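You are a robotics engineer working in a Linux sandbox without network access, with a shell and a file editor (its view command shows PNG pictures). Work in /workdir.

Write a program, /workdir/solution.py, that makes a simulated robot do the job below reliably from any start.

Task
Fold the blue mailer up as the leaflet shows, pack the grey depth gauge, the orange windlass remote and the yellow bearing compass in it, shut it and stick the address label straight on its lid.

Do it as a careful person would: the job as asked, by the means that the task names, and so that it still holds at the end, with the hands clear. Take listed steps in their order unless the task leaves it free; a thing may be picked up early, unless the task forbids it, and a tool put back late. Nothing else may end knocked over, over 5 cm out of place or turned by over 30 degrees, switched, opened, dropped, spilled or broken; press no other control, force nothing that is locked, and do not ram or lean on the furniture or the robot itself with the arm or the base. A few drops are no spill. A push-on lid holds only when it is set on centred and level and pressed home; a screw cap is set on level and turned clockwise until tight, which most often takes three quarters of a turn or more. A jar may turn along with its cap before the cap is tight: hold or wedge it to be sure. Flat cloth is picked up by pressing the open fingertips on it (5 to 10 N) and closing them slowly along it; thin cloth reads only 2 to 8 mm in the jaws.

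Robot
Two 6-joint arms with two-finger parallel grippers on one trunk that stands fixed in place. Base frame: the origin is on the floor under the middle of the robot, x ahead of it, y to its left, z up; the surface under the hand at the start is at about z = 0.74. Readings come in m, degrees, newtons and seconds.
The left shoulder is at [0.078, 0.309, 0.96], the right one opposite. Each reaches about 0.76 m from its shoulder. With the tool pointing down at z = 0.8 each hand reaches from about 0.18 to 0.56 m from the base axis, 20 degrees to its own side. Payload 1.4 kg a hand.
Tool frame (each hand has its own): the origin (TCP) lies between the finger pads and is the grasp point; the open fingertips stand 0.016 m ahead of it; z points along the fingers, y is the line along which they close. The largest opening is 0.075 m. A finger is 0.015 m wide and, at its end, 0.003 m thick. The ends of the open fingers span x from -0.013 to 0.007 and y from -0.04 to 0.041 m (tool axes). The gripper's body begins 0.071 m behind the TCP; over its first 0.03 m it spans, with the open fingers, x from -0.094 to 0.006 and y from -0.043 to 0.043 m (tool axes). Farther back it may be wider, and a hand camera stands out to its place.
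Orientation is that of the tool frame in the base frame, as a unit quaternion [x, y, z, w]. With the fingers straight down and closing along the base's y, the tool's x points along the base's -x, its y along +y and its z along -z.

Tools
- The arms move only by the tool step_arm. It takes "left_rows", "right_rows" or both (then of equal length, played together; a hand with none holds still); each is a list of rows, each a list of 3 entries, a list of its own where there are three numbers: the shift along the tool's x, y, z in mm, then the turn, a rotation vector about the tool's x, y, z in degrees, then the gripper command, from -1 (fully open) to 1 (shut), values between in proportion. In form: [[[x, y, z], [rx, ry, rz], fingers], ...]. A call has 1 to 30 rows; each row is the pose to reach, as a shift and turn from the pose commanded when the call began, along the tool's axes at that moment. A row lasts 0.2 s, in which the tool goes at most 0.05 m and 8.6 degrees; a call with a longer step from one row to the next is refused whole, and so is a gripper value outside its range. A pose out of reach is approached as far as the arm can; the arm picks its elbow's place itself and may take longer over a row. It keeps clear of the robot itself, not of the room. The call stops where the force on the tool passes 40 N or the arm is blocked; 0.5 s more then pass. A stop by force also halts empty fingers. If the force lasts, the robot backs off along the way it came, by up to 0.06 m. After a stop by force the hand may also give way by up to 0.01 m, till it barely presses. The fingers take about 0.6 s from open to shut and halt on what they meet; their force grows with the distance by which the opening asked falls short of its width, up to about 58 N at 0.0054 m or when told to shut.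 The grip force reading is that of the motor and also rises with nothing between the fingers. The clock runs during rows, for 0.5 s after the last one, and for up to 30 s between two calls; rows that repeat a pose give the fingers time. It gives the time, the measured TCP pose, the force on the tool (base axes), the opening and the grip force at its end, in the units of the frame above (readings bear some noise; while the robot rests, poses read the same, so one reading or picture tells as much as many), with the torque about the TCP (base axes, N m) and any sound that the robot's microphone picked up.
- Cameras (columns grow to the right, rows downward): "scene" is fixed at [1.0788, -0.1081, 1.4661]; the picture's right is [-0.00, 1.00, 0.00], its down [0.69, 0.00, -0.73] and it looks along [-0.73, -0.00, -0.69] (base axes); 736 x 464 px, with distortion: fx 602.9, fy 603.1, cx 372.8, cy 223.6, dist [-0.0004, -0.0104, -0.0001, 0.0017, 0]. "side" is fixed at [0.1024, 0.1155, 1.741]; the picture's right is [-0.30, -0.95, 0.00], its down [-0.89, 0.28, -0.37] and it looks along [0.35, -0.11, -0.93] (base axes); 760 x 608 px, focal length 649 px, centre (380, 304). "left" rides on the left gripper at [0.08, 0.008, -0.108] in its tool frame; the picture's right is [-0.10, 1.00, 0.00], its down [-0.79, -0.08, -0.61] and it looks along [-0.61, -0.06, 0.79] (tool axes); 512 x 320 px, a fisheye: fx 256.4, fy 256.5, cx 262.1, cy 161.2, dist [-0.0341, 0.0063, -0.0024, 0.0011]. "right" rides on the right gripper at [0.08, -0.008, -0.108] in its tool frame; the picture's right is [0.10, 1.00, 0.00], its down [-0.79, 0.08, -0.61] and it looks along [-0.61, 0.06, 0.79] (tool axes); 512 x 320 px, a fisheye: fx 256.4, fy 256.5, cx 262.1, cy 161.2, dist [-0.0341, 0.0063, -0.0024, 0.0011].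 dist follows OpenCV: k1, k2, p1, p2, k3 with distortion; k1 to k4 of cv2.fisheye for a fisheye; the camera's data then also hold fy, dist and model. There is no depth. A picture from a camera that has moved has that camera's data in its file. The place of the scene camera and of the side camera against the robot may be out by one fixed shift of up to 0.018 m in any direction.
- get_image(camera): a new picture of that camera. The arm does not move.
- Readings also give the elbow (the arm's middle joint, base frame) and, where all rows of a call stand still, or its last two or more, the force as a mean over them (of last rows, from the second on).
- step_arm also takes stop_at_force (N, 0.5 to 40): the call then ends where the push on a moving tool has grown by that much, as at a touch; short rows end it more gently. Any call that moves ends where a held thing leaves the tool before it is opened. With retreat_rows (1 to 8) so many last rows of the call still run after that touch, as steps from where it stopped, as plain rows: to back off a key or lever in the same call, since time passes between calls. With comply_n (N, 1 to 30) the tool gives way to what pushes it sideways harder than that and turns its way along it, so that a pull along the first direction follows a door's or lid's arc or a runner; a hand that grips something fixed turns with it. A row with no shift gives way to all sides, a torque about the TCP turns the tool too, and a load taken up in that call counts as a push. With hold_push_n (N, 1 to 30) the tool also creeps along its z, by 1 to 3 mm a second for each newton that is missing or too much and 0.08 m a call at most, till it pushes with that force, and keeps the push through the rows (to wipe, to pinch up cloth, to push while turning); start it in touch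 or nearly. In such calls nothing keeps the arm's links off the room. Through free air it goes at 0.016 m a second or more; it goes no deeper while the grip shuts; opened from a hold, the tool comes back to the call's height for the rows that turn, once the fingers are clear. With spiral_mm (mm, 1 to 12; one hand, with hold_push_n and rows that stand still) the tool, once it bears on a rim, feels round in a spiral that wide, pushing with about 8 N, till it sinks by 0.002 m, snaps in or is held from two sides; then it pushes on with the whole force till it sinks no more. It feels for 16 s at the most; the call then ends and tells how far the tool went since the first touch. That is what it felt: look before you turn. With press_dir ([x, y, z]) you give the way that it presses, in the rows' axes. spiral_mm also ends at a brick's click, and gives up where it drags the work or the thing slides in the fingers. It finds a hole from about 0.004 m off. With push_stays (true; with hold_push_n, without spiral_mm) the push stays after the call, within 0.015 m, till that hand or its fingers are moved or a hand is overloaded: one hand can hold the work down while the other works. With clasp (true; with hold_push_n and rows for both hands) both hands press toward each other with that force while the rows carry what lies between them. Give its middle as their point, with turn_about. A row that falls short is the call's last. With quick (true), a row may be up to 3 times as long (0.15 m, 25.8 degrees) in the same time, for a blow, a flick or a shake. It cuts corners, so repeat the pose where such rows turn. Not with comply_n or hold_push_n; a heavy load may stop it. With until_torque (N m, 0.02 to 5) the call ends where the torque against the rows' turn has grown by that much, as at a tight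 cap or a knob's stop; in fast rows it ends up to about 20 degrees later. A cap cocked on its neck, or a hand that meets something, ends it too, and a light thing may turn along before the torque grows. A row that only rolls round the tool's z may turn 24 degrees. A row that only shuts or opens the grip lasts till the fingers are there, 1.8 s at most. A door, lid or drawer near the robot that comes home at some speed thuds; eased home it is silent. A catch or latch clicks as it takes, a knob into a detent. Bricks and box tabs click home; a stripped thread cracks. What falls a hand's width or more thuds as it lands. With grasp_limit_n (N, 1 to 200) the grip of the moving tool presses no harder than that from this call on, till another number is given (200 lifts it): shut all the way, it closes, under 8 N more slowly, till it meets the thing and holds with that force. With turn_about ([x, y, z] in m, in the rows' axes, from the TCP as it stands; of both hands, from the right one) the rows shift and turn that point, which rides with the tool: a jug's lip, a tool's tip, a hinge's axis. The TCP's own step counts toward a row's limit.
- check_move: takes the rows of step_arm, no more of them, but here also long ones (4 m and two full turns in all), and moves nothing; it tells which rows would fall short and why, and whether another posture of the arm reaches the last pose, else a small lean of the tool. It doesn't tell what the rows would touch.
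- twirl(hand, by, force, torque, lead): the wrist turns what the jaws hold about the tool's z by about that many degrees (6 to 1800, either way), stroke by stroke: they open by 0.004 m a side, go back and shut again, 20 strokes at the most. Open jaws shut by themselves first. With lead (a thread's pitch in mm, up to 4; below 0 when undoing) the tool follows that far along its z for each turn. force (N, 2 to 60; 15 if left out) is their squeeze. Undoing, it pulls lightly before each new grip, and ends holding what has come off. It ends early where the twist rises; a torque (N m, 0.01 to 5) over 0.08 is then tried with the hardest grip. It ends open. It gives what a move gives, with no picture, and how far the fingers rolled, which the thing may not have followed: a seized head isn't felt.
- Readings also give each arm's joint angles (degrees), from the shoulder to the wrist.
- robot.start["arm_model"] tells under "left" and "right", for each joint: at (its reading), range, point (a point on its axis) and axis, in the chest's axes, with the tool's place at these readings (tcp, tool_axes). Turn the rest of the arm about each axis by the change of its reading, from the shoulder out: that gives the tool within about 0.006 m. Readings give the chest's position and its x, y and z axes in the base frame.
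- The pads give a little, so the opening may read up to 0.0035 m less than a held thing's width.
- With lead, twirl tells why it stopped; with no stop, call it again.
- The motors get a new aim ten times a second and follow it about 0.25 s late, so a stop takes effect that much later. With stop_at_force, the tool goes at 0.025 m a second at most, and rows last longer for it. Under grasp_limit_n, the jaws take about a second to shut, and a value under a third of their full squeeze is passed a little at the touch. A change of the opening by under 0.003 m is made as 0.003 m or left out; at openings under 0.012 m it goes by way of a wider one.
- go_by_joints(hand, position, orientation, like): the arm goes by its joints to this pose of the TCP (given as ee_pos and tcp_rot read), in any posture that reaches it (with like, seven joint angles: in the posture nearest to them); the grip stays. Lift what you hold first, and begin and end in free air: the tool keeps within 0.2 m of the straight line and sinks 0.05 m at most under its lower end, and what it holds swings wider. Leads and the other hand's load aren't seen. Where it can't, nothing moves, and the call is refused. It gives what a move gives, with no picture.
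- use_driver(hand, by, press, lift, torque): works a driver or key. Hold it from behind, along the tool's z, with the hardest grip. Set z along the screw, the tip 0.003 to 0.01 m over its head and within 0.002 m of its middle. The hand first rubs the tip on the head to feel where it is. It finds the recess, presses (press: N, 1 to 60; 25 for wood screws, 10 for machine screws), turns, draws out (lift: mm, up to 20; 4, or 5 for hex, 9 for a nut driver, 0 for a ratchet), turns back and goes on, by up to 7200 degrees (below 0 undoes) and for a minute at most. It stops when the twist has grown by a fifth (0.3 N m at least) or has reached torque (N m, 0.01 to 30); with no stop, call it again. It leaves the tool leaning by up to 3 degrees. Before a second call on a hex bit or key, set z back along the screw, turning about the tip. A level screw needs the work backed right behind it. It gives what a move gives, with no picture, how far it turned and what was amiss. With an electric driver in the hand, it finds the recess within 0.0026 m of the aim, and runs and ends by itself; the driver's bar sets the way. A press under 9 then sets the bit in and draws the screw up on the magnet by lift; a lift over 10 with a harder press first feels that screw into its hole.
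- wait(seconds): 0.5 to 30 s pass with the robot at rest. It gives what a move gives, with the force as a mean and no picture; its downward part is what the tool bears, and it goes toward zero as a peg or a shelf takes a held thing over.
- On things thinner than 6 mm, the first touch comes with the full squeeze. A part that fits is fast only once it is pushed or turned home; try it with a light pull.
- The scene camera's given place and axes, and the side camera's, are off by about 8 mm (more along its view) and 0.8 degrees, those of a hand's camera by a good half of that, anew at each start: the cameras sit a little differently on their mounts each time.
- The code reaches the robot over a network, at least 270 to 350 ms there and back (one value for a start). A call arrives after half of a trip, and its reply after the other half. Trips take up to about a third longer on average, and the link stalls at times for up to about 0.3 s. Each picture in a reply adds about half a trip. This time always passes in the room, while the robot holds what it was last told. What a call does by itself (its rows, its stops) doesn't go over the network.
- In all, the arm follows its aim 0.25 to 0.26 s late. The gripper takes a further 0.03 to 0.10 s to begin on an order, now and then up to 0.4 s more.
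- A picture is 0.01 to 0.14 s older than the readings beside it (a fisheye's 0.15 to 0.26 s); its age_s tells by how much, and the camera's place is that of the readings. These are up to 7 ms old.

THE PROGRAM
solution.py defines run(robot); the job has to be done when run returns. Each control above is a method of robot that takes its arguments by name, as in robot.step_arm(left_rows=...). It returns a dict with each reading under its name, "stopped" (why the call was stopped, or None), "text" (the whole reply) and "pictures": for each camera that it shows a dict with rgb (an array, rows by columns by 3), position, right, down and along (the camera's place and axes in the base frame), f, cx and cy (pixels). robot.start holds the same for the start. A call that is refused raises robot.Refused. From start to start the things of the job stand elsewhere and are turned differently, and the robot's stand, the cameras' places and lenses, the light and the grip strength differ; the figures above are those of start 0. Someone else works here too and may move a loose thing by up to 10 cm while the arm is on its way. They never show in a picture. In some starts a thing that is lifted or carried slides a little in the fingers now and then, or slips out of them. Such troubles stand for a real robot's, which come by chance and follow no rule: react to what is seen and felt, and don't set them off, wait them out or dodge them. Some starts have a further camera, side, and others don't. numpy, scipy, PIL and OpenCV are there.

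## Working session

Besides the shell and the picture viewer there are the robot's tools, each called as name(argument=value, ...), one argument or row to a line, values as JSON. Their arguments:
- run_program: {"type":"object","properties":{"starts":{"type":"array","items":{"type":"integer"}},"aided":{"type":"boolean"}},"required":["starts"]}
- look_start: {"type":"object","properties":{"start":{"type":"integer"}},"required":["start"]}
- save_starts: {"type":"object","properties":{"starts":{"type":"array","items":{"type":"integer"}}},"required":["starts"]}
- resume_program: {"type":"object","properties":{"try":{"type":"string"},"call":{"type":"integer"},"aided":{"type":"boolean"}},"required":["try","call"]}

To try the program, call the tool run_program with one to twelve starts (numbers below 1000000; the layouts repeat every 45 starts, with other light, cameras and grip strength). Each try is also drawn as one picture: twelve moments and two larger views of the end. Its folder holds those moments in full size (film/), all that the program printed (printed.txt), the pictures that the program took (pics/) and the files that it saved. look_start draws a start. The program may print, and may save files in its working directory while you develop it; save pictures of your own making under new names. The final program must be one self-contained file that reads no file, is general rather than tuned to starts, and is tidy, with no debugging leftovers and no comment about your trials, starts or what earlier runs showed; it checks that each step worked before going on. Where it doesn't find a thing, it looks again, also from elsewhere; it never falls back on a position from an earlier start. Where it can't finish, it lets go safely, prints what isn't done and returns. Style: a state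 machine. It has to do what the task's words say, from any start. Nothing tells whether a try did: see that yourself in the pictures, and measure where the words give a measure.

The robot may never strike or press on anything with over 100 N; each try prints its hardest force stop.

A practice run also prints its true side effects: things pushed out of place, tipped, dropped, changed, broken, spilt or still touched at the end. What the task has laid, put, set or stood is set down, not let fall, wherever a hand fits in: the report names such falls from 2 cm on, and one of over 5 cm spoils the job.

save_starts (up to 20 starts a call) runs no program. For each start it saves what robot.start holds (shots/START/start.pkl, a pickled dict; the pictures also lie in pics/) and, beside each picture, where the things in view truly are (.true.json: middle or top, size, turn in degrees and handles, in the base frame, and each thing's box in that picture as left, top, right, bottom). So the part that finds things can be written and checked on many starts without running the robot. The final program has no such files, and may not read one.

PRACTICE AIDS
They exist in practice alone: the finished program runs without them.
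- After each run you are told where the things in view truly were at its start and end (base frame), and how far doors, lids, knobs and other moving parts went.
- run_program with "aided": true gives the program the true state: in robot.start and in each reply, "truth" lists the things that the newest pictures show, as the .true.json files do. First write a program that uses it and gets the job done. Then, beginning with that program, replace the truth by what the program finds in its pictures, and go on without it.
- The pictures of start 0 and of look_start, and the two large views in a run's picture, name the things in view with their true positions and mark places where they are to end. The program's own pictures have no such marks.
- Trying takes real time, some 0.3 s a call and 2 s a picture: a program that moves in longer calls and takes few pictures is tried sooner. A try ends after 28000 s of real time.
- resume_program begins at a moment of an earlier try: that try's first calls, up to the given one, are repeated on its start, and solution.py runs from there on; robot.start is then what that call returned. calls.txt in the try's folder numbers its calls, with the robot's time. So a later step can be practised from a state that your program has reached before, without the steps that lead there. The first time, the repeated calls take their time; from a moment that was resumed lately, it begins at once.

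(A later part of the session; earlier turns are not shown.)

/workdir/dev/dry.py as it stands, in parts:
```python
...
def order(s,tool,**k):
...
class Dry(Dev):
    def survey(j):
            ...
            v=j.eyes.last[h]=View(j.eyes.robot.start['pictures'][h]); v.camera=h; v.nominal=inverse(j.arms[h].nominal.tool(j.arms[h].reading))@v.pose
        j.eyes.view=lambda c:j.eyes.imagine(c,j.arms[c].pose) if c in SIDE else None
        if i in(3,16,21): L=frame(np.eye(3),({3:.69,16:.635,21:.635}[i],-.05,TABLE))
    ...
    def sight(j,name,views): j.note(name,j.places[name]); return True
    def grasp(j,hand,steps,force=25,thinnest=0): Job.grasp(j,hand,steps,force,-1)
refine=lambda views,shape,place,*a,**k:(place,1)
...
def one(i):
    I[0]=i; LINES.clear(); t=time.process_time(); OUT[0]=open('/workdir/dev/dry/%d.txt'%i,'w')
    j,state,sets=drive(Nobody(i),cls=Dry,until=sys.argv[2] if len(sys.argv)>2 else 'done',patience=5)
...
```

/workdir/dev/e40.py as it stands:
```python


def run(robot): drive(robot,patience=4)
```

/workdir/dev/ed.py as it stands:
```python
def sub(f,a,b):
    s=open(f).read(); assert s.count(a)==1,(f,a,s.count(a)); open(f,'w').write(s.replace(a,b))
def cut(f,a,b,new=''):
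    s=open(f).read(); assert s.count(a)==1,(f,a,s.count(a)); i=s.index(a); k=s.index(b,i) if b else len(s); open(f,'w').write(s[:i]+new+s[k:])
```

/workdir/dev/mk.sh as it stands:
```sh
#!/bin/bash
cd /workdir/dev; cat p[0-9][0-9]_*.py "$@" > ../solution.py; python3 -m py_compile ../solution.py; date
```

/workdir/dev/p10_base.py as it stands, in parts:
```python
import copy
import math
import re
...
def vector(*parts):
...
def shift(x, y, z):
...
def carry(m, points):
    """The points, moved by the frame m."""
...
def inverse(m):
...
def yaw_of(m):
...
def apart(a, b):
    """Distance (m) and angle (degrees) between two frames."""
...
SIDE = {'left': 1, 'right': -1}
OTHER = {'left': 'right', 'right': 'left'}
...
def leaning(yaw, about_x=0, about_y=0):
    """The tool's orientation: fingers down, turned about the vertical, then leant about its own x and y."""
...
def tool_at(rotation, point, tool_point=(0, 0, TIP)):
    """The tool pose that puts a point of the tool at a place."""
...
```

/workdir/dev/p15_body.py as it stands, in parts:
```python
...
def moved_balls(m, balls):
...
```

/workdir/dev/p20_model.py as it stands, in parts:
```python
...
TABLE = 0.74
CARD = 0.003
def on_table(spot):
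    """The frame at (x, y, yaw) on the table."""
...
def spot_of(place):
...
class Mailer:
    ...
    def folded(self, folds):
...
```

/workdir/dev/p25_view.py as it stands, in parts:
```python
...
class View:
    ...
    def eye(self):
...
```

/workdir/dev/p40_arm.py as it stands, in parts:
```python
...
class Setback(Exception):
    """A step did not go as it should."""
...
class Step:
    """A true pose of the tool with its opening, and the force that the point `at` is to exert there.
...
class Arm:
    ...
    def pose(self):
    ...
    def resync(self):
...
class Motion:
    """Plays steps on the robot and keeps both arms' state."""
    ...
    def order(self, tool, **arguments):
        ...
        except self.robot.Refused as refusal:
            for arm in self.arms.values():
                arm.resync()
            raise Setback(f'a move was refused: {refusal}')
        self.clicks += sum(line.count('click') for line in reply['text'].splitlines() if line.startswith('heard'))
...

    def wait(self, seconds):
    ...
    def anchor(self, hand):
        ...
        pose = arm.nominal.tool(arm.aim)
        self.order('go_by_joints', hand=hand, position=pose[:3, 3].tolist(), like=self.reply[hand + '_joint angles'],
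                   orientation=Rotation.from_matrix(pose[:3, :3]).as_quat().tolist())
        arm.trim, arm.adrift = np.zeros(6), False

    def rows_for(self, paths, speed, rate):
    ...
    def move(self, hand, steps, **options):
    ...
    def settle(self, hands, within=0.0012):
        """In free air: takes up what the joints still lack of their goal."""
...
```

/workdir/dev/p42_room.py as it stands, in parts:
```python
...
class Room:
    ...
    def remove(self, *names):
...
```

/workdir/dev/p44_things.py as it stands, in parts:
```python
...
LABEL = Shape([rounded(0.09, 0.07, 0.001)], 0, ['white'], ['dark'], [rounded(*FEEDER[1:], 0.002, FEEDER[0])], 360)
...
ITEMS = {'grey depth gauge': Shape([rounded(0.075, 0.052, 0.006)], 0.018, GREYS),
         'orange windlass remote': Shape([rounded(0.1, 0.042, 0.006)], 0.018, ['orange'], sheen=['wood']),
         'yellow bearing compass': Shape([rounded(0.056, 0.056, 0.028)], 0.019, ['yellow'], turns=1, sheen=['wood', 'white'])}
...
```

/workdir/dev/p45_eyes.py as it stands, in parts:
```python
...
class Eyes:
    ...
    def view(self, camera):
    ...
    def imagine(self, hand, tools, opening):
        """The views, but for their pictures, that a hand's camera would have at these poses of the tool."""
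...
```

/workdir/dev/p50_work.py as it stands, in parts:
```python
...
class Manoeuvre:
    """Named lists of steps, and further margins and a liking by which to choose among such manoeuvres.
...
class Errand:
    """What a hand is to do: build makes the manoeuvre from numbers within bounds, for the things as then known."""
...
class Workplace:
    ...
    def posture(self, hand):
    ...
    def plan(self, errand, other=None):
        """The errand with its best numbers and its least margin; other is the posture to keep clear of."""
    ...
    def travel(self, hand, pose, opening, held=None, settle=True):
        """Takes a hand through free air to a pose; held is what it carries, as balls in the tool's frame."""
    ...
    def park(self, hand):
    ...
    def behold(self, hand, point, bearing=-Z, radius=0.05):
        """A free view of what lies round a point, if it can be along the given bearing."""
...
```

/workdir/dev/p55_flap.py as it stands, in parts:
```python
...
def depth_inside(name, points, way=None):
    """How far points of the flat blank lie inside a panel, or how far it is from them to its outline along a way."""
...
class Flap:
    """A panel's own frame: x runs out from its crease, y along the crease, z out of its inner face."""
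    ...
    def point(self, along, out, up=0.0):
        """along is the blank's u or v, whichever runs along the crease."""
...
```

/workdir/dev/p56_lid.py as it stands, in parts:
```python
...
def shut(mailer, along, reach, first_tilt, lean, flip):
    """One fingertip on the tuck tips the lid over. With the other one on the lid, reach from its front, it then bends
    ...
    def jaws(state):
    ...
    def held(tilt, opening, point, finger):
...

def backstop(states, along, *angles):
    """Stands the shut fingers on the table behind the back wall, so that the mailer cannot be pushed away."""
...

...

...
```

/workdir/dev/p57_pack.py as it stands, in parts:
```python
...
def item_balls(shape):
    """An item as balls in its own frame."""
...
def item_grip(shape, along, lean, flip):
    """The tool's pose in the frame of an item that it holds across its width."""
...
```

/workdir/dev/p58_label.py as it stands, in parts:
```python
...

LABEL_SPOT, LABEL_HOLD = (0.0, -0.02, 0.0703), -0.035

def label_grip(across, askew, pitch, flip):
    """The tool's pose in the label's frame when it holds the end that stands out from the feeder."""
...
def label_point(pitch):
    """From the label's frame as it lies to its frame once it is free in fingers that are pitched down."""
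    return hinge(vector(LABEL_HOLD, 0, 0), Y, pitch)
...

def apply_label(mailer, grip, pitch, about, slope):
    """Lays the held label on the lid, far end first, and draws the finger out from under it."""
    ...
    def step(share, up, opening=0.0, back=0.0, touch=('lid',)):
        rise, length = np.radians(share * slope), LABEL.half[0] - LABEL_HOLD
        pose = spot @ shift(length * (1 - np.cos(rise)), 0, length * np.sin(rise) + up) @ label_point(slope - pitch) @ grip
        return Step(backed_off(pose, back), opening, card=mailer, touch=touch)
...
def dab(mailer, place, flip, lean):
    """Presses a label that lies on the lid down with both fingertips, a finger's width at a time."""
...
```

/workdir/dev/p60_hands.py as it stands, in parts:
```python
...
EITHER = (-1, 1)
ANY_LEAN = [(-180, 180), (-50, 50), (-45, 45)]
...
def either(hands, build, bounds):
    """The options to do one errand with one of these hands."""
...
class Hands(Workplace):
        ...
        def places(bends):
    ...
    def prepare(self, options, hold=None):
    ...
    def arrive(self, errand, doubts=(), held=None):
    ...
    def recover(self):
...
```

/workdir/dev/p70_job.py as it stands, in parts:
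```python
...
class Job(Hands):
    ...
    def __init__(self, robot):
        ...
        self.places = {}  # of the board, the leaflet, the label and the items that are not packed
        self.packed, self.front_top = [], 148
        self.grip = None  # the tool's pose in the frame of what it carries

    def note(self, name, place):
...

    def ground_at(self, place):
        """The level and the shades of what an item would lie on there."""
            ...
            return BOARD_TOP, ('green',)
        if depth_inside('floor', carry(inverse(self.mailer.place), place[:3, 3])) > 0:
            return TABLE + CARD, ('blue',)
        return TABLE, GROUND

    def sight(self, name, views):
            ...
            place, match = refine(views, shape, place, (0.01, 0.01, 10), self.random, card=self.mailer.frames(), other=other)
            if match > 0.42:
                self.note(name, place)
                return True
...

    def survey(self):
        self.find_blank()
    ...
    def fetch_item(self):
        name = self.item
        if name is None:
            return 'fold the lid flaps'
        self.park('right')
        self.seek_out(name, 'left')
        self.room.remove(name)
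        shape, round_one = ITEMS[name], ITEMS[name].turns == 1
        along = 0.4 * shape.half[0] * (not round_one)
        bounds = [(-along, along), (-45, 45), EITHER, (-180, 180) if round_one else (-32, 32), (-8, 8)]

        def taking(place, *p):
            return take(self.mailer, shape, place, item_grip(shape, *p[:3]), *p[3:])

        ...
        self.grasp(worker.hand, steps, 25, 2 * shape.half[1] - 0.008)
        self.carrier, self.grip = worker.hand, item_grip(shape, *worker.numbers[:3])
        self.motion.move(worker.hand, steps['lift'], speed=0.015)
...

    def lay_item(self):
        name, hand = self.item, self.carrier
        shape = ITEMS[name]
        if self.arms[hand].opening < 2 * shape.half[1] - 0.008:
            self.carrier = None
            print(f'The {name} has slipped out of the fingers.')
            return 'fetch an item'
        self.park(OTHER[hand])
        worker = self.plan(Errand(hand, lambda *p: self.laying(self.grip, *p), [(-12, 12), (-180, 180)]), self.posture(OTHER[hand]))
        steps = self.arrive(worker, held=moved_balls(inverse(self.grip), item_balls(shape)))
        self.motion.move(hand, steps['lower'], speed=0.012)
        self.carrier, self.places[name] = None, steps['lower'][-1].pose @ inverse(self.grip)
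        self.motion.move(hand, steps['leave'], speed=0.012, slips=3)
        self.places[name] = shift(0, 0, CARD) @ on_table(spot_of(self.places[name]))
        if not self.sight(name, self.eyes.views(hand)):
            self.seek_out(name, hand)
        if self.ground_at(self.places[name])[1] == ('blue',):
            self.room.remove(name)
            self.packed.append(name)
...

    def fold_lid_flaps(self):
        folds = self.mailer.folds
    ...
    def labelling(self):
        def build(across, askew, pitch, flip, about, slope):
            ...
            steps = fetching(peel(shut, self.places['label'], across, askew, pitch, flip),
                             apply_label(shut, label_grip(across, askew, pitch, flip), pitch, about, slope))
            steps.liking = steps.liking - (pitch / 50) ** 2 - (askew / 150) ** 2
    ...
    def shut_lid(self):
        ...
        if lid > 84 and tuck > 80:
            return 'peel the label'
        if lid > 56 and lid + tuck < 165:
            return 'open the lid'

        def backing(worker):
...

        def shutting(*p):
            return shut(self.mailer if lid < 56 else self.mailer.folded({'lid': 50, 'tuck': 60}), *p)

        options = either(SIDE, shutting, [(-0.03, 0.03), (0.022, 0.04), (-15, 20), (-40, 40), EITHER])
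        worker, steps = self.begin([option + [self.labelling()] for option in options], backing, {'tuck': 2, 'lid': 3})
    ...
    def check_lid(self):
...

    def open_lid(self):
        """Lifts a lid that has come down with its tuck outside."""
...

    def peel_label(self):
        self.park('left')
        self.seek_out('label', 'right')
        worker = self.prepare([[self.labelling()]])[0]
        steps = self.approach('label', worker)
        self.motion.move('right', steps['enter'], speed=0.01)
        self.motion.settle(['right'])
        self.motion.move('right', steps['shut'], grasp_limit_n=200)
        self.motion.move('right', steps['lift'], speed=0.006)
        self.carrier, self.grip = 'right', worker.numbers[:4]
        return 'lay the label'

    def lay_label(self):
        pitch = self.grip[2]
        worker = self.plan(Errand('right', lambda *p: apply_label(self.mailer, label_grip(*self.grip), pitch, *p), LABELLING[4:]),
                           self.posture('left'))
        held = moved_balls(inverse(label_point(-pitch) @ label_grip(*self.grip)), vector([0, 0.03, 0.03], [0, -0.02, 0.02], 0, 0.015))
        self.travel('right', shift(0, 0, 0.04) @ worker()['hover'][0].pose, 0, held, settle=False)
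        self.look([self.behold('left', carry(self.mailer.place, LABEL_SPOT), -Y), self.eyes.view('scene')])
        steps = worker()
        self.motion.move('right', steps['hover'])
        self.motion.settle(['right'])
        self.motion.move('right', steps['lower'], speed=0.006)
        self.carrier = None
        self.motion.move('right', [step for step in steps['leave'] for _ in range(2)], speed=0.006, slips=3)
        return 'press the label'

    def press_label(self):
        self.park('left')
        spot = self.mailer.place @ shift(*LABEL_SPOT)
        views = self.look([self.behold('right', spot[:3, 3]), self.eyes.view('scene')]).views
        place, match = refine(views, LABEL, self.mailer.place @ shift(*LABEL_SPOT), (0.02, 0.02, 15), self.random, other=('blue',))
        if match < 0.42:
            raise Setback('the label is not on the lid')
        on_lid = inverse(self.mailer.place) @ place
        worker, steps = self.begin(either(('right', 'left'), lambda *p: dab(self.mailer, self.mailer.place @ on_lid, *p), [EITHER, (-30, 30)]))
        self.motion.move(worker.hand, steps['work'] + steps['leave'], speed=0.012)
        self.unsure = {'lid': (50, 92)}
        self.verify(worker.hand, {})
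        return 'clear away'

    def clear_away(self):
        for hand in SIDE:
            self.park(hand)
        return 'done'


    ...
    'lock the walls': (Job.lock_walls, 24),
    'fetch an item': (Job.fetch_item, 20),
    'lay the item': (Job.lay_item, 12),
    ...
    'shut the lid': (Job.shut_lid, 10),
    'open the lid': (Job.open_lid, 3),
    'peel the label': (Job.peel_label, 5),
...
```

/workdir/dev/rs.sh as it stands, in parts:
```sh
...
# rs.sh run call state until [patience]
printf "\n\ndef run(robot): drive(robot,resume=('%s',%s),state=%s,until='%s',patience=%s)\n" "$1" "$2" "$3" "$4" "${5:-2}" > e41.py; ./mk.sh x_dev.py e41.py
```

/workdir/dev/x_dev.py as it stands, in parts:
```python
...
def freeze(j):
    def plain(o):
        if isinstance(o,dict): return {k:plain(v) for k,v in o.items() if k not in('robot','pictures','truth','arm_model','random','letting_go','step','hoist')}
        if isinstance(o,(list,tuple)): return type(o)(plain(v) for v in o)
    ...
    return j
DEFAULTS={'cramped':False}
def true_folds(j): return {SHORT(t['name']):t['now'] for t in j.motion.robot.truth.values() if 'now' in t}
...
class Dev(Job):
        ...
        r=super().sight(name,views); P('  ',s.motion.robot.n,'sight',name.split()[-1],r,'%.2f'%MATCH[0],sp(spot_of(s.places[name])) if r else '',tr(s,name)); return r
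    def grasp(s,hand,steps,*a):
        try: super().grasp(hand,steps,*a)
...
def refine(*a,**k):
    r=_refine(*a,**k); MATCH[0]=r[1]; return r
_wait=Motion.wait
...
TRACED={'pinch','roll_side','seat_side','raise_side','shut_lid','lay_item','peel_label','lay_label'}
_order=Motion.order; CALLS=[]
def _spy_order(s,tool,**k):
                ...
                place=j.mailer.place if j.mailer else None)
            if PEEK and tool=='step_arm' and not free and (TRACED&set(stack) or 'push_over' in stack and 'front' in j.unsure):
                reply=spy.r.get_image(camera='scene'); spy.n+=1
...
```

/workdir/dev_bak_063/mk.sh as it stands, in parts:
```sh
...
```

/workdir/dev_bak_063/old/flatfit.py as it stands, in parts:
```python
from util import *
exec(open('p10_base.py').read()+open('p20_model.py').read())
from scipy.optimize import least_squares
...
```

```bash
cd /workdir/dev; python3 - <<'E'
from ed import *
sub('p40_arm.py',"""            for arm in self.arms.values():
                arm.resync()
            raise Setback(f'a move""","""            for hand in SIDE:
                if hand + '_rows' in arguments:
                    self.arms[hand].resync()
            raise Setback(f'a move""")
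sub('p40_arm.py',"""        self.order('go_by_joints', hand=hand, position=pose[:3, 3].tolist(), like=self.reply[hand + '_joint angles'],
                   orientation=Rotation.from_matrix(pose[:3, :3]).as_quat().tolist())
        arm.trim, arm.adrift = np.zeros(6), False
""","""        with contextlib.suppress(Setback):
            self.order('go_by_joints', hand=hand, position=pose[:3, 3].tolist(), like=self.reply[hand + '_joint angles'],
                       orientation=Rotation.from_matrix(pose[:3, :3]).as_quat().tolist())
            arm.trim, arm.adrift = np.zeros(6), False
""")
sub('p10_base.py',"import copy\n","import contextlib\nimport copy\n")
sub('p56_lid.py',"def backstop(",'''def press_home(mailer, along, *angles):
    """Presses a lid down with the shut fingers, its tuck being already behind the front wall."""
    def step(angle, force=0.0, clear=0.0):
        state = mailer.folded({'lid': angle, 'tuck': 176 - 0.95 * angle})
        lid = Flap(state, 'lid')
        contact = lid.point(along, lid.length - 0.025, -CARD / 2 - clear)
        return Step(tool_at(leaning(*angles), contact), 0, -force * Z, contact, state, ['lid', 'tuck'])

    start = mailer.folds['lid']
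    return Manoeuvre(
        liking=-leaning(*angles)[..., 2, 2] - (along / 0.05) ** 2, hover=[step(start, 0, 0.02)],
        press=[step(start, 0, 0.002)] + [step(angle, 7) for angle in np.linspace(start, 91, 4)],
        leave=[step(90, 0, 0.003), step(90, 0, 0.035)])


def backstop(''')
# label
sub('p58_label.py','''def apply_label(mailer, grip, pitch, about, slope):''','''def label_held(across, askew, pitch, flip):
    """The tool's pose in the frame of the label once that is off the feeder and lies in the plane of the jaws."""
    return label_point(-pitch) @ label_grip(across, askew, pitch, flip)


def apply_label(mailer, grip, about, slope):''')
sub('p58_label.py',"label_point(slope - pitch) @ grip","label_point(slope) @ grip")
sub('p58_label.py','''    """From the label's frame as it lies to its frame once it is free in fingers that are pitched down."""''','''    """Pitches the label's far end down about the line where it is held."""''')
sub('p58_label.py',"LABEL_SPOT, LABEL_HOLD = (0.0, -0.02, 0.0703), -0.035","LABEL_SPOT, LABEL_HOLD, LABEL_DROOP = (0.0, -0.02, 0.0703), -0.035, 6\nLABEL_BALLS = vector([0, 0.03, 0.03], [0, -0.02, 0.02], 0, 0.015)")
sub('p70_job.py',"apply_label(shut, label_grip(across, askew, pitch, flip), pitch, about, slope))","apply_label(shut, label_held(across, askew, pitch, flip), about, slope))")
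sub('p70_job.py',"""        self.packed, self.front_top = [], 148
        self.grip = None  # the tool's pose in the frame of what it carries
""","""        self.packed, self.labelled, self.front_top = [], False, 148
        self.grip = None   # the tool's pose in the frame of what it carries
        self.taken = None  # the manoeuvre with which that was picked up
""")
sub('p70_job.py',"    def survey(self):",'''    def check_grip(self, shape, views, doubt, sag=np.eye(4)):
        """Looks how a thing lies in the fingers, in which it may have slid; tells whether the views show it there."""
        expected = self.arms[self.carrier].pose @ inverse(self.grip) @ sag
        place, match = refine(views, shape, expected, doubt, self.random)
        way, angle = apart(expected, place)
        if match > 0.42 and (way > 0.004 or angle > 3):
            self.grip = inverse(place) @ expected @ self.grip
        return match > 0.3

    def give_up(self):
        """Puts back what a hand carries, and takes both hands away."""
        with contextlib.suppress(Setback):
            if self.carrier:
                hand, steps, self.carrier = self.carrier, self.taken, None
                self.travel(hand, steps['lift'][-1].pose, 0)
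                self.motion.move(hand, steps['lift'][::-1] + steps['shut'] + 2 * steps['enter'] + steps['hover'], speed=0.012, slips=3)
        with contextlib.suppress(Setback):
            self.cramped = True
            self.recover()

    def survey(self):''')
sub('p70_job.py',"""        name = self.item
        if name is None:
            return 'fold the lid flaps'
        self.park('right')
        self.seek_out(name, 'left')
        self.room.remove(name)
""","""        name = self.item
        if self.carrier:
            return 'lay the item'
        if name is None:
            return 'fold the lid flaps'
        self.park('right')
        self.seek_out(name, 'left')
        self.room.remove(name)
        if self.ground_at(self.places[name])[1] == ('blue',):
            self.packed.append(name)
            return 'fetch an item'
""")
sub('p70_job.py',"self.carrier, self.grip = worker.hand, item_grip(shape, *worker.numbers[:3])","self.carrier, self.taken, self.grip = worker.hand, steps, item_grip(shape, *worker.numbers[:3])")
cut('p70_job.py',"    def lay_item(","    def fold_lid_flaps(",'''    def lay_item(self):
        name, hand = self.item, self.carrier
        shape = ITEMS[name]
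        if self.arms[hand].opening < 2 * shape.half[1] - 0.008:
            print(f'The {name} has slipped out of the fingers.')
            self.carrier = None
            return 'fetch an item'
        self.park(OTHER[hand])
        worker = self.plan(Errand(hand, lambda *p: self.laying(self.grip, *p), [(-12, 12), (-180, 180)]), self.posture(OTHER[hand]))
        self.arrive(worker, held=moved_balls(inverse(self.grip), item_balls(shape)))
        self.check_grip(shape, [self.eyes.last[hand]], (0.025, 0.001, 1))
        steps = worker()
        self.motion.move(hand, steps['hover'] + steps['lower'], speed=0.012)
        self.carrier, self.places[name] = None, shift(0, 0, CARD) @ on_table(spot_of(steps['lower'][-1].pose @ inverse(self.grip)))
        self.motion.move(hand, steps['leave'], speed=0.012, slips=3)
        return 'fetch an item'

''')
sub('p70_job.py',"""            return 'peel the label'
        if lid > 56 and lid + tuck < 165:
            return 'open the lid'
""","""            return 'clear away' if self.labelled else 'peel the label'
        if lid > 56:
            return 'open the lid' if lid + tuck < 165 else 'press the lid'
""")
sub('p70_job.py',"""        def shutting(*p):
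            return shut(self.mailer if lid < 56 else self.mailer.folded({'lid': 50, 'tuck': 60}), *p)

        options = either(SIDE, shutting, [""","""        options = either(SIDE, lambda *p: shut(self.mailer, *p), [""")
sub('p70_job.py',"    def open_lid(self):",'''    def press_lid(self):
        worker, steps = self.begin(either(SIDE, lambda *p: press_home(self.mailer, *p), [(-0.04, 0.04)] + ANY_LEAN), doubts={'lid': 3})
        self.unsure = {'lid': (50, 92)}
        self.motion.move(worker.hand, steps['press'], speed=0.006)
        self.motion.wait(10)
        self.motion.move(worker.hand, steps['leave'], speed=0.01)
        self.check_lid()
        return 'shut the lid'

    def open_lid(self):''')
cut('p70_job.py',"    def peel_label(","    def clear_away(",'''    def peel_label(self):
        if self.carrier:
            return 'lay the label'
        self.park('left')
        self.seek_out('label', 'right')
        worker = self.prepare([[self.labelling()]])[0]
        steps = self.approach('label', worker)
        self.motion.move('right', steps['enter'], speed=0.01)
        self.motion.settle(['right'])
        self.motion.move('right', steps['shut'], grasp_limit_n=200)
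        self.carrier, self.taken, self.grip = 'right', steps, label_held(*worker.numbers[:4])
        self.motion.move('right', steps['lift'], speed=0.006)
        return 'lay the label'

    def lay_label(self):
        self.park('left')
        worker = self.plan(Errand('right', lambda *p: apply_label(self.mailer, self.grip, *p), LABELLING[4:]), self.posture('left'))
        self.travel('right', shift(0, 0, 0.02) @ worker()['hover'][0].pose, 0, moved_balls(inverse(self.grip), LABEL_BALLS))
        sag = label_point(LABEL_DROOP)
        label = self.arms['right'].pose @ inverse(self.grip) @ sag
        views = self.look([self.behold('left', label[:3, 3], -label[:3, 2], 0.04), self.eyes.view('scene')]).views
        if not self.check_grip(LABEL, views, (0.012, 0.02, 25), sag) and self.sight('label', self.eyes.views(*self.eyes.fixed)):
            print('The label is still on the feeder.')
            self.carrier = None
            return 'peel the label'
        steps = worker()
        self.motion.move('right', steps['hover'])
        self.motion.settle(['right'])
        self.motion.move('right', steps['lower'], speed=0.006)
        self.carrier = None
        self.motion.move('right', [step for step in steps['leave'] for _ in range(2)], speed=0.006, slips=3)
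        return 'press the label'

    def press_label(self):
        self.park('left')
        spot = self.mailer.place @ shift(*LABEL_SPOT)
        views = self.look([self.behold('right', spot[:3, 3]), self.eyes.view('scene')]).views
        place, match = refine(views, LABEL, self.mailer.place @ shift(*LABEL_SPOT), (0.02, 0.02, 15), self.random, other=('blue',))
        if match < 0.42:
            print('The label is not on the lid.')
            return 'peel the label'
        on_lid = inverse(self.mailer.place) @ place
        worker, steps = self.begin(either(('right', 'left'), lambda *p: dab(self.mailer, self.mailer.place @ on_lid, *p), [EITHER, (-30, 30)]))
        self.motion.move(worker.hand, steps['work'] + steps['leave'], speed=0.012)
        self.labelled = True
        self.check_lid()
        return 'shut the lid'

''')
sub('p70_job.py',"""    def lay_label(self):
        self.park('left')""","""    def lay_label(self):
        if not self.carrier:
            return 'press the label'
        self.park('left')""")
sub('p70_job.py',"""        name, hand = self.item, self.carrier
        shape = ITEMS[name]
""","""        name, hand = self.item, self.carrier
        if not hand:
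            return 'fetch an item'
        shape = ITEMS[name]
""")
sub('p70_job.py',"    'open the lid': (Job.open_lid, 3),","    'press the lid': (Job.press_lid, 3),\n    'open the lid': (Job.open_lid, 3),")
sub('p70_job.py',"'fetch an item': (Job.fetch_item, 20)","'fetch an item': (Job.fetch_item, 28)")
sub('x_dev.py',"DEFAULTS={'cramped':False}","DEFAULTS={'cramped':False,'labelled':False,'taken':None}")
sub('x_dev.py',"'letting_go','step','hoist')","'letting_go','step','hoist','taken')")
sub('x_dev.py',"    def grasp(s,hand,steps,*a):","""    def check_grip(s,shape,views,doubt,sag=np.eye(4)):
        e=s.arms[s.carrier].pose@inverse(s.grip)@sag; r=super().check_grip(shape,views,doubt,sag); d=inverse(e)@MATCH[1] if len(MATCH)>1 else e
        P('  ',s.motion.robot.n,'grip',r,'%.2f'%MATCH[0],(1000*d[:2,3]).round(1),'%.1f'%yaw_of(d),'expected',e[:3,3].round(3),'%.0f'%yaw_of(e),tr(s,s.item or 'label')); return r
    def grasp(s,hand,steps,*a):""")
sub('x_dev.py',"MATCH[0]=r[1]; return r","MATCH[:]=r[::-1]; return r")
sub('x_dev.py',"PEEK and tool=='step_arm' and not free and (TRACED&set(stack) or 'push_over' in stack and 'front' in j.unsure)","PEEK and tool=='step_arm' and not free and PEEKED&set(stack)")
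sub('x_dev.py',"_order=Motion.order;","PEEKED={'seat_side','shut_lid','lay_item','peel_label','lay_label'}\n_order=Motion.order;")
sub('dry.py',"j.eyes.imagine(c,j.arms[c].pose) if","j.eyes.imagine(c,[j.arms[c].pose],0.02)[0] if")
sub('dry.py',"    def grasp(j,","    def check_grip(j,*a): return True\n    def check_lid(j): j.unsure={}\n    def grasp(j,")
E
cat > z80_run.py <<'E'


def run(robot):
    job, state, visits, upset = Job(robot), 'survey', dict.fromkeys(STATES, 0), False
    while state != 'done':
        work, patience = STATES[state]
        visits[state] += 1
        if visits[state] > patience:
            job.give_up()
            print(f'Stopped at "{state}". Not done: {", ".join(job.left_to_do()) or "nothing"}.')
            return
        try:
            if upset:
                job.recover()
            state, upset = work(job), False
        except Setback as setback:
            print(f'Setback at "{state}": {setback}')
            upset = True
    print('The mailer is folded, packed, shut and labelled.')
E
python3 - <<'E'
import os; os.chdir('/workdir/dev')
from ed import *
sub('p70_job.py',"    def give_up(self):",'''    def left_to_do(self):
        done = {'fold the mailer up': len(self.locked) == 2} | {f'pack the {name}': name in self.packed for name in ITEMS}
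        done |= {'shut the lid': self.mailer is not None and self.mailer.folds['lid'] > 84, 'stick the label on': self.labelled}
        return [step for step in done if not done[step]]

    def give_up(self):''')
E
export OMP_NUM_THREADS=1 OPENBLAS_NUM_THREADS=1; timeout 560 python3 dry.py "[2,6]" 2>&1 | cut -c1-400
```

```text
2 done calls 446 slides 4 cpu 180 []
6 done calls 490 slides 10 cpu 293 []
```

```bash
cd /workdir/dev; python3 - <<'E'
from ed import *
sub('p70_job.py',"""            if match > 0.42:
                self.note(name, place)""","""            if match > 0.42 and not (name == 'label' and self.over_mailer(place, 0.03)):
                self.note(name, place)""")
sub('p70_job.py',"""        if depth_inside('floor', carry(inverse(self.mailer.place), place[:3, 3])) > 0:
            return TABLE + CARD, ('blue',)
""","""        if self.over_mailer(place):
            return TABLE + CARD, ('blue',)
""")
sub('p70_job.py',"    def ground_at(self, place):","""    def over_mailer(self, place, beyond=0.0):
        return depth_inside('floor', carry(inverse(self.mailer.place), place[:3, 3])) > -beyond

    def ground_at(self, place):""")
sub('p70_job.py',"if self.ground_at(self.places[name])[1] == ('blue',):","if self.over_mailer(self.places[name]):")
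E
grep -v "look\|sight" dry/6.txt | awk '/^#/{h=$0; next} /station|slide/{if(h)print substr(h,1,40); h=""; print}' | cut -c1-100 | head -50; echo; echo 'def run(robot): drive(robot,patience=6)' > e40.py; ./mk.sh x_dev.py e40.py
```

```text
# 64 crease the flaps t0 cpu15 | 
  station 0.9 (0.315 -0.010 -3) l 1s
  slide True (0.315 -0.010 -3) -> (0.315 -0.010 -3)
# 81 crease the flaps t0 cpu20 | 
  station 0.7 (0.309 0.013 -8) r 1s
  slide True (0.309 0.013 -8) -> (0.309 0.013 -8)
# 127 fold the front t0 cpu34 | 
  station 1.1 (0.366 -0.010 -12) r 1s
  slide True (0.366 -0.010 -12) -> (0.366 -0.010 -12)
# 173 fold the ears t0 cpu61 | 
  station 0.9 (0.296 -0.064 8) r 2s
  slide True (0.296 -0.064 8) -> (0.296 -0.064 8)
# 195 fold the ears t0 cpu80 | 
  station 0.9 (0.375 -0.008 -16) l 2s
  slide True (0.375 -0.008 -16) -> (0.375 -0.008 -16)
# 215 hoist the back t0 cpu89 | 
  station -0.3 (0.353 -0.125 -34) r 8s
  station -0.8 (0.321 -0.029 2) l 8s
  slide True (0.353 -0.125 -34) -> (0.353 -0.125 -34)
# 264 lock the walls t0 cpu131 | 
  station 0.9 (0.331 -0.086 -3) r 2s
  slide True (0.331 -0.086 -3) -> (0.331 -0.086 -3)
# 286 lock the walls t0 cpu148 | 
  station 1.2 (0.372 0.100 -1) r 4s
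  slide True (0.372 0.100 -1) -> (0.372 0.100 -1)
# 332 fetch an item t0 cpu165 | 
  station 0.9 (0.370 -0.000 -0) l 1s
  slide True (0.370 -0.000 -0) -> (0.370 -0.000 -0)
# 440 shut the lid t0 cpu246 | 
  station 0.9 (0.370 0.019 17) l 4s
  slide True (0.370 0.019 17) -> (0.370 0.019 17)

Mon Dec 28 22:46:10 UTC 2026
```

run_program(
  starts=[0,1,2,4,6,7,8,9,10,11,12,13],
  aided=true,
)

```text
start 0: the program ran to its end; ended at 1888 s after 910 calls; force stops 0; side effects: none; picture: runs/070_start0/film.png
truly, at the start (base frame, m): blue mailer middle [0.36, -0.149, 0.741], turned -104.0 degrees; grey depth gauge middle [0.573, 0.156, 0.758], turned -101.0 degrees; blue mailer inside top [0.364, -0.15, 0.743], turned -104.0 degrees; orange windlass remote middle [0.484, 0.169, 0.758], turned -94.0 degrees; yellow bearing compass middle [0.4, 0.181, 0.758], turned -98.0 degrees; address label middle [0.46, -0.393, 0.815], turned -123.0 degrees; blue mailer right outer wall middle [0.327, -0.282, 0.741], turned to 0.0 degrees (shut 90.0, open 0.0); blue mailer front wall middle [0.268, -0.126, 0.741], turned to 0.0 degrees (shut 90.0, open 0.0); blue mailer right front ear middle [0.238, -0.25, 0.741], turned to -0.0 degrees (shut 90.0, open 0.0); blue mailer right wall top middle [0.318, -0.318, 0.741], turned to 0.0 degrees (shut 90.0, open 0.0); blue mailer back wall middle [0.452, -0.172, 0.741], turned to -0.0 degrees (shut 90.0, open 0.0); blue mailer right back ear middle [0.42, -0.295, 0.741], turned to 0.0 degrees (shut 90.0, open 0.0); blue mailer right inner wall middle [0.309, -0.353, 0.741], turned to 0.0 degrees (shut 90.0, open 0.0); blue mailer left outer wall middle [0.393, -0.016, 0.741], turned to 0.0 degrees (shut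 90.0, open 0.0); blue mailer left front ear middle [0.299, -0.003, 0.741], turned to -0.0 degrees (shut 90.0, open 0.0); blue mailer right lid wing middle [0.515, -0.308, 0.741], turned to 0.0 degrees (shut 90.0, open 0.0)
truly, at the end (base frame, m): blue mailer middle [0.364, -0.057, 0.741], turned -95.0 degrees; grey depth gauge middle [0.38, -0.005, 0.752], turned -177.0 degrees; blue mailer inside top [0.368, -0.057, 0.743], turned -95.0 degrees; orange windlass remote middle [0.374, -0.058, 0.752], turned 175.0 degrees; yellow bearing compass middle [0.362, -0.115, 0.752], turned -133.0 degrees; address label middle [0.361, -0.077, 0.808], turned -96.0 degrees; blue mailer right wall top middle [0.355, -0.157, 0.809], turned to 80.4 degrees (shut 90.0, open 0.0); label feeder middle [0.492, -0.414, 0.777], turned -123.0 degrees; blue mailer right outer wall middle [0.355, -0.16, 0.775], turned to 89.7 degrees (shut 90.0, open 0.0); blue mailer right front ear middle [0.321, -0.153, 0.774], turned to 89.6 degrees (shut 90.0, open 0.0); blue mailer right inner wall middle [0.355, -0.153, 0.777], turned to 98.9 degrees (shut 90.0, open 0.0); blue mailer right lid wing middle [0.356, -0.148, 0.781], turned to 91.7 degrees (shut 90.0, open 0.0); blue mailer right back ear middle [0.388, -0.16, 0.773], turned to 89.6 degrees (shut 90.0, open 0.0); teal crew t-shirt middle [0.572, 0.406, 0.774], its own corners (two of the hem, then the upper outer ends) [[0.538, 0.295, 0.751], [0.629, 0.401, 0.746], [0.615, 0.414, 0.758], [0.498, 0.367, 0.745]], the middle of its top edge [0.601, 0.469, 0.749], 19% lying open; instrument board middle [0.489, 0.168, 0.744], turned -98.0 degrees; white washing basket middle [0.58, 0.398, 0.77], turned 0.0 degrees
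truly, parts that move: blue mailer right outer wall turns from 90 (shut) to 0 (open) degrees: 0 at the start, -0.1 to 90.4 on the way, 89.7 at the end; blue mailer front wall turns from 90 (shut) to 0 (open) degrees: 0 at the start, 0 to 147.7 on the way, 89.2 at the end; blue mailer right front ear turns from 90 (shut) to 0 (open) degrees: -0 at the start, -30.8 to 146.6 on the way, 89.6 at the end; blue mailer right wall top turns from 90 (shut) to 0 (open) degrees: 0 at the start, -0.1 to 99.5 on the way, 80.4 at the end; blue mailer back wall turns from 90 (shut) to 0 (open) degrees: -0 at the start, -0.2 to 91.1 on the way, 91.1 at the end; blue mailer right back ear turns from 90 (shut) to 0 (open) degrees: 0 at the start, 0 to 144.8 on the way, 89.6 at the end; blue mailer right inner wall turns from 90 (shut) to 0 (open) degrees: 0 at the start, 0 to 108.6 on the way, 98.9 at the end; blue mailer left outer wall turns from 90 (shut) to 0 (open) degrees: 0 at the start, -0.1 to 90.4 on the way, 89.6 at the end
END done 910 t1888 cpu246 Rtop=80 Rinner=99 Rwing=92 Ltop=87 Linner=92 lid=91 tuck=88 Lwing=92

start 1: the program ran to its end; ended at 1967 s after 909 calls; force stops 0; side effects: none; picture: runs/070_start1/film.png
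truly, at the start (base frame, m): blue mailer middle [0.36, -0.071, 0.741], turned -67.0 degrees; grey depth gauge middle [0.622, 0.229, 0.758], turned -95.0 degrees; blue mailer inside top [0.363, -0.069, 0.743], turned -67.0 degrees; orange windlass remote middle [0.532, 0.233, 0.758], turned -88.0 degrees; yellow bearing compass middle [0.447, 0.236, 0.758], turned -92.0 degrees; address label middle [0.508, -0.39, 0.815], turned -100.0 degrees; blue mailer front wall middle [0.273, -0.108, 0.741], turned to 0.0 degrees (shut 90.0, open 0.0); blue mailer right front ear middle [0.323, -0.225, 0.741], turned to -0.0 degrees (shut 90.0, open 0.0); blue mailer right outer wall middle [0.413, -0.197, 0.741], turned to 0.0 degrees (shut 90.0, open 0.0); blue mailer back wall middle [0.447, -0.034, 0.741], turned to -0.0 degrees (shut 90.0, open 0.0); blue mailer left front ear middle [0.224, 0.01, 0.741], turned to -0.0 degrees (shut 90.0, open 0.0); blue mailer left outer wall middle [0.306, 0.055, 0.741], turned to 0.0 degrees (shut 90.0, open 0.0); blue mailer right wall top middle [0.428, -0.231, 0.741], turned to 0.0 degrees (shut 90.0, open 0.0); blue mailer right back ear middle [0.496, -0.152, 0.741], turned to 0.0 degrees (shut 90.0, open 0.0); blue mailer left wall top middle [0.292, 0.089, 0.741], turned to 0.0 degrees (shut 90.0, open 0.0); blue mailer right inner wall middle [0.442, -0.264, 0.741], turned to 0.0 degrees (shut 90.0, open 0.0)
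truly, at the end (base frame, m): blue mailer middle [0.35, 0.025, 0.741], turned -96.0 degrees; grey depth gauge middle [0.357, 0.074, 0.752], turned 176.0 degrees; blue mailer inside top [0.354, 0.025, 0.743], turned -96.0 degrees; orange windlass remote middle [0.359, 0.027, 0.752], turned 176.0 degrees; yellow bearing compass middle [0.351, -0.034, 0.752], turned -112.0 degrees; address label middle [0.345, 0.006, 0.808], turned -95.0 degrees; blue mailer left wall top middle [0.36, 0.125, 0.809], turned to 84.7 degrees (shut 90.0, open 0.0); blue mailer left front ear middle [0.325, 0.128, 0.774], turned to 89.5 degrees (shut 90.0, open 0.0); label feeder middle [0.546, -0.396, 0.777], turned -100.0 degrees; blue mailer left outer wall middle [0.36, 0.128, 0.775], turned to 89.6 degrees (shut 90.0, open 0.0); blue mailer left inner wall middle [0.359, 0.121, 0.776], turned to 94.7 degrees (shut 90.0, open 0.0); blue mailer left lid wing middle [0.359, 0.116, 0.781], turned to 91.7 degrees (shut 90.0, open 0.0); blue mailer left back ear middle [0.393, 0.122, 0.773], turned to 89.6 degrees (shut 90.0, open 0.0); blue mailer right wall top middle [0.34, -0.074, 0.809], turned to 80.1 degrees (shut 90.0, open 0.0); blue mailer right outer wall middle [0.339, -0.078, 0.775], turned to 89.7 degrees (shut 90.0, open 0.0); blue mailer right inner wall middle [0.34, -0.071, 0.777], turned to 99.2 degrees (shut 90.0, open 0.0)
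truly, parts that move: blue mailer front wall turns from 90 (shut) to 0 (open) degrees: 0 at the start, 0 to 150.1 on the way, 89.2 at the end; blue mailer right front ear turns from 90 (shut) to 0 (open) degrees: -0 at the start, -41.2 to 146.5 on the way, 89.6 at the end; blue mailer right outer wall turns from 90 (shut) to 0 (open) degrees: 0 at the start, 0 to 90.4 on the way, 89.7 at the end; blue mailer back wall turns from 90 (shut) to 0 (open) degrees: -0 at the start, -0.2 to 91.1 on the way, 91.1 at the end; blue mailer left front ear turns from 90 (shut) to 0 (open) degrees: -0 at the start, -41.2 to 147.2 on the way, 89.5 at the end; blue mailer left outer wall turns from 90 (shut) to 0 (open) degrees: 0 at the start, 0 to 90.4 on the way, 89.6 at the end; blue mailer right wall top turns from 90 (shut) to 0 (open) degrees: 0 at the start, -0.4 to 99.3 on the way, 80.1 at the end; blue mailer right back ear turns from 90 (shut) to 0 (open) degrees: 0 at the start, 0 to 152.8 on the way, 89.6 at the end
END done 909 t1967 cpu250 Rtop=80 Ltop=85 Rinner=99 Lwing=92 lid=91 Linner=95

start 2: the program ran to its end; ended at 3169 s after 1665 calls; force stops 2, the hardest at 40 N; side effects: ml box right back ear is still touched; picture: runs/070_start2/film.png
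truly, at the start (base frame, m): blue mailer middle [0.243, -0.123, 0.741], turned -90.0 degrees; grey depth gauge middle [0.534, 0.19, 0.758], turned -93.0 degrees; blue mailer inside top [0.247, -0.123, 0.743], turned -90.0 degrees; orange windlass remote middle [0.444, 0.19, 0.758], turned -86.0 degrees; yellow bearing compass middle [0.359, 0.19, 0.758], turned -90.0 degrees; address label middle [0.424, -0.416, 0.815], turned -108.0 degrees; blue mailer right back ear middle [0.337, -0.25, 0.741], turned to 0.0 degrees (shut 90.0, open 0.0); blue mailer back wall middle [0.338, -0.123, 0.741], turned to -0.0 degrees (shut 90.0, open 0.0); blue mailer right lid wing middle [0.433, -0.24, 0.741], turned to 0.0 degrees (shut 90.0, open 0.0); blue mailer right outer wall middle [0.244, -0.26, 0.741], turned to 0.0 degrees (shut 90.0, open 0.0); blue mailer lid middle [0.432, -0.123, 0.741], turned to -0.0 degrees (shut 90.0, open 0.0); blue mailer right wall top middle [0.244, -0.297, 0.741], turned to 0.0 degrees (shut 90.0, open 0.0); blue mailer right inner wall middle [0.244, -0.333, 0.741], turned to 0.0 degrees (shut 90.0, open 0.0); blue mailer right front ear middle [0.15, -0.251, 0.741], turned to -0.0 degrees (shut 90.0, open 0.0); blue mailer tuck flap middle [0.521, -0.122, 0.741], turned to -0.0 degrees (shut 90.0, open 0.0); blue mailer front wall middle [0.148, -0.124, 0.741], turned to 0.0 degrees (shut 90.0, open 0.0)
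truly, at the end (base frame, m): blue mailer middle [0.36, -0.117, 0.741], turned -113.0 degrees; grey depth gauge middle [0.534, 0.19, 0.758], turned -93.0 degrees; blue mailer inside top [0.364, -0.119, 0.743], turned -113.0 degrees; orange windlass remote middle [0.444, 0.19, 0.758], turned -86.0 degrees; yellow bearing compass middle [0.359, 0.19, 0.758], turned -90.0 degrees; address label middle [0.424, -0.416, 0.815], turned -108.0 degrees; blue mailer right back ear middle [0.358, -0.215, 0.774], turned to 108.9 degrees (shut 90.0, open 0.0); blue mailer right front ear middle [0.289, -0.199, 0.774], turned to 84.7 degrees (shut 90.0, open 0.0); blue mailer right outer wall middle [0.308, -0.244, 0.742], turned to 0.3 degrees (shut 90.0, open 0.0); blue mailer right lid wing middle [0.376, -0.251, 0.869], turned to 0.0 degrees (shut 90.0, open 0.0); blue mailer back wall middle [0.417, -0.141, 0.775], turned to 90.1 degrees (shut 90.0, open 0.0); blue mailer right wall top middle [0.294, -0.278, 0.742], turned to 0.4 degrees (shut 90.0, open 0.0); blue mailer lid middle [0.421, -0.143, 0.868], turned to -4.6 degrees (shut 90.0, open 0.0); blue mailer front wall middle [0.303, -0.094, 0.775], turned to 89.4 degrees (shut 90.0, open 0.0); blue mailer right inner wall middle [0.28, -0.311, 0.75], turned to 12.9 degrees (shut 90.0, open 0.0); blue mailer left wall top middle [0.416, 0.016, 0.798], turned to 32.9 degrees (shut 90.0, open 0.0)
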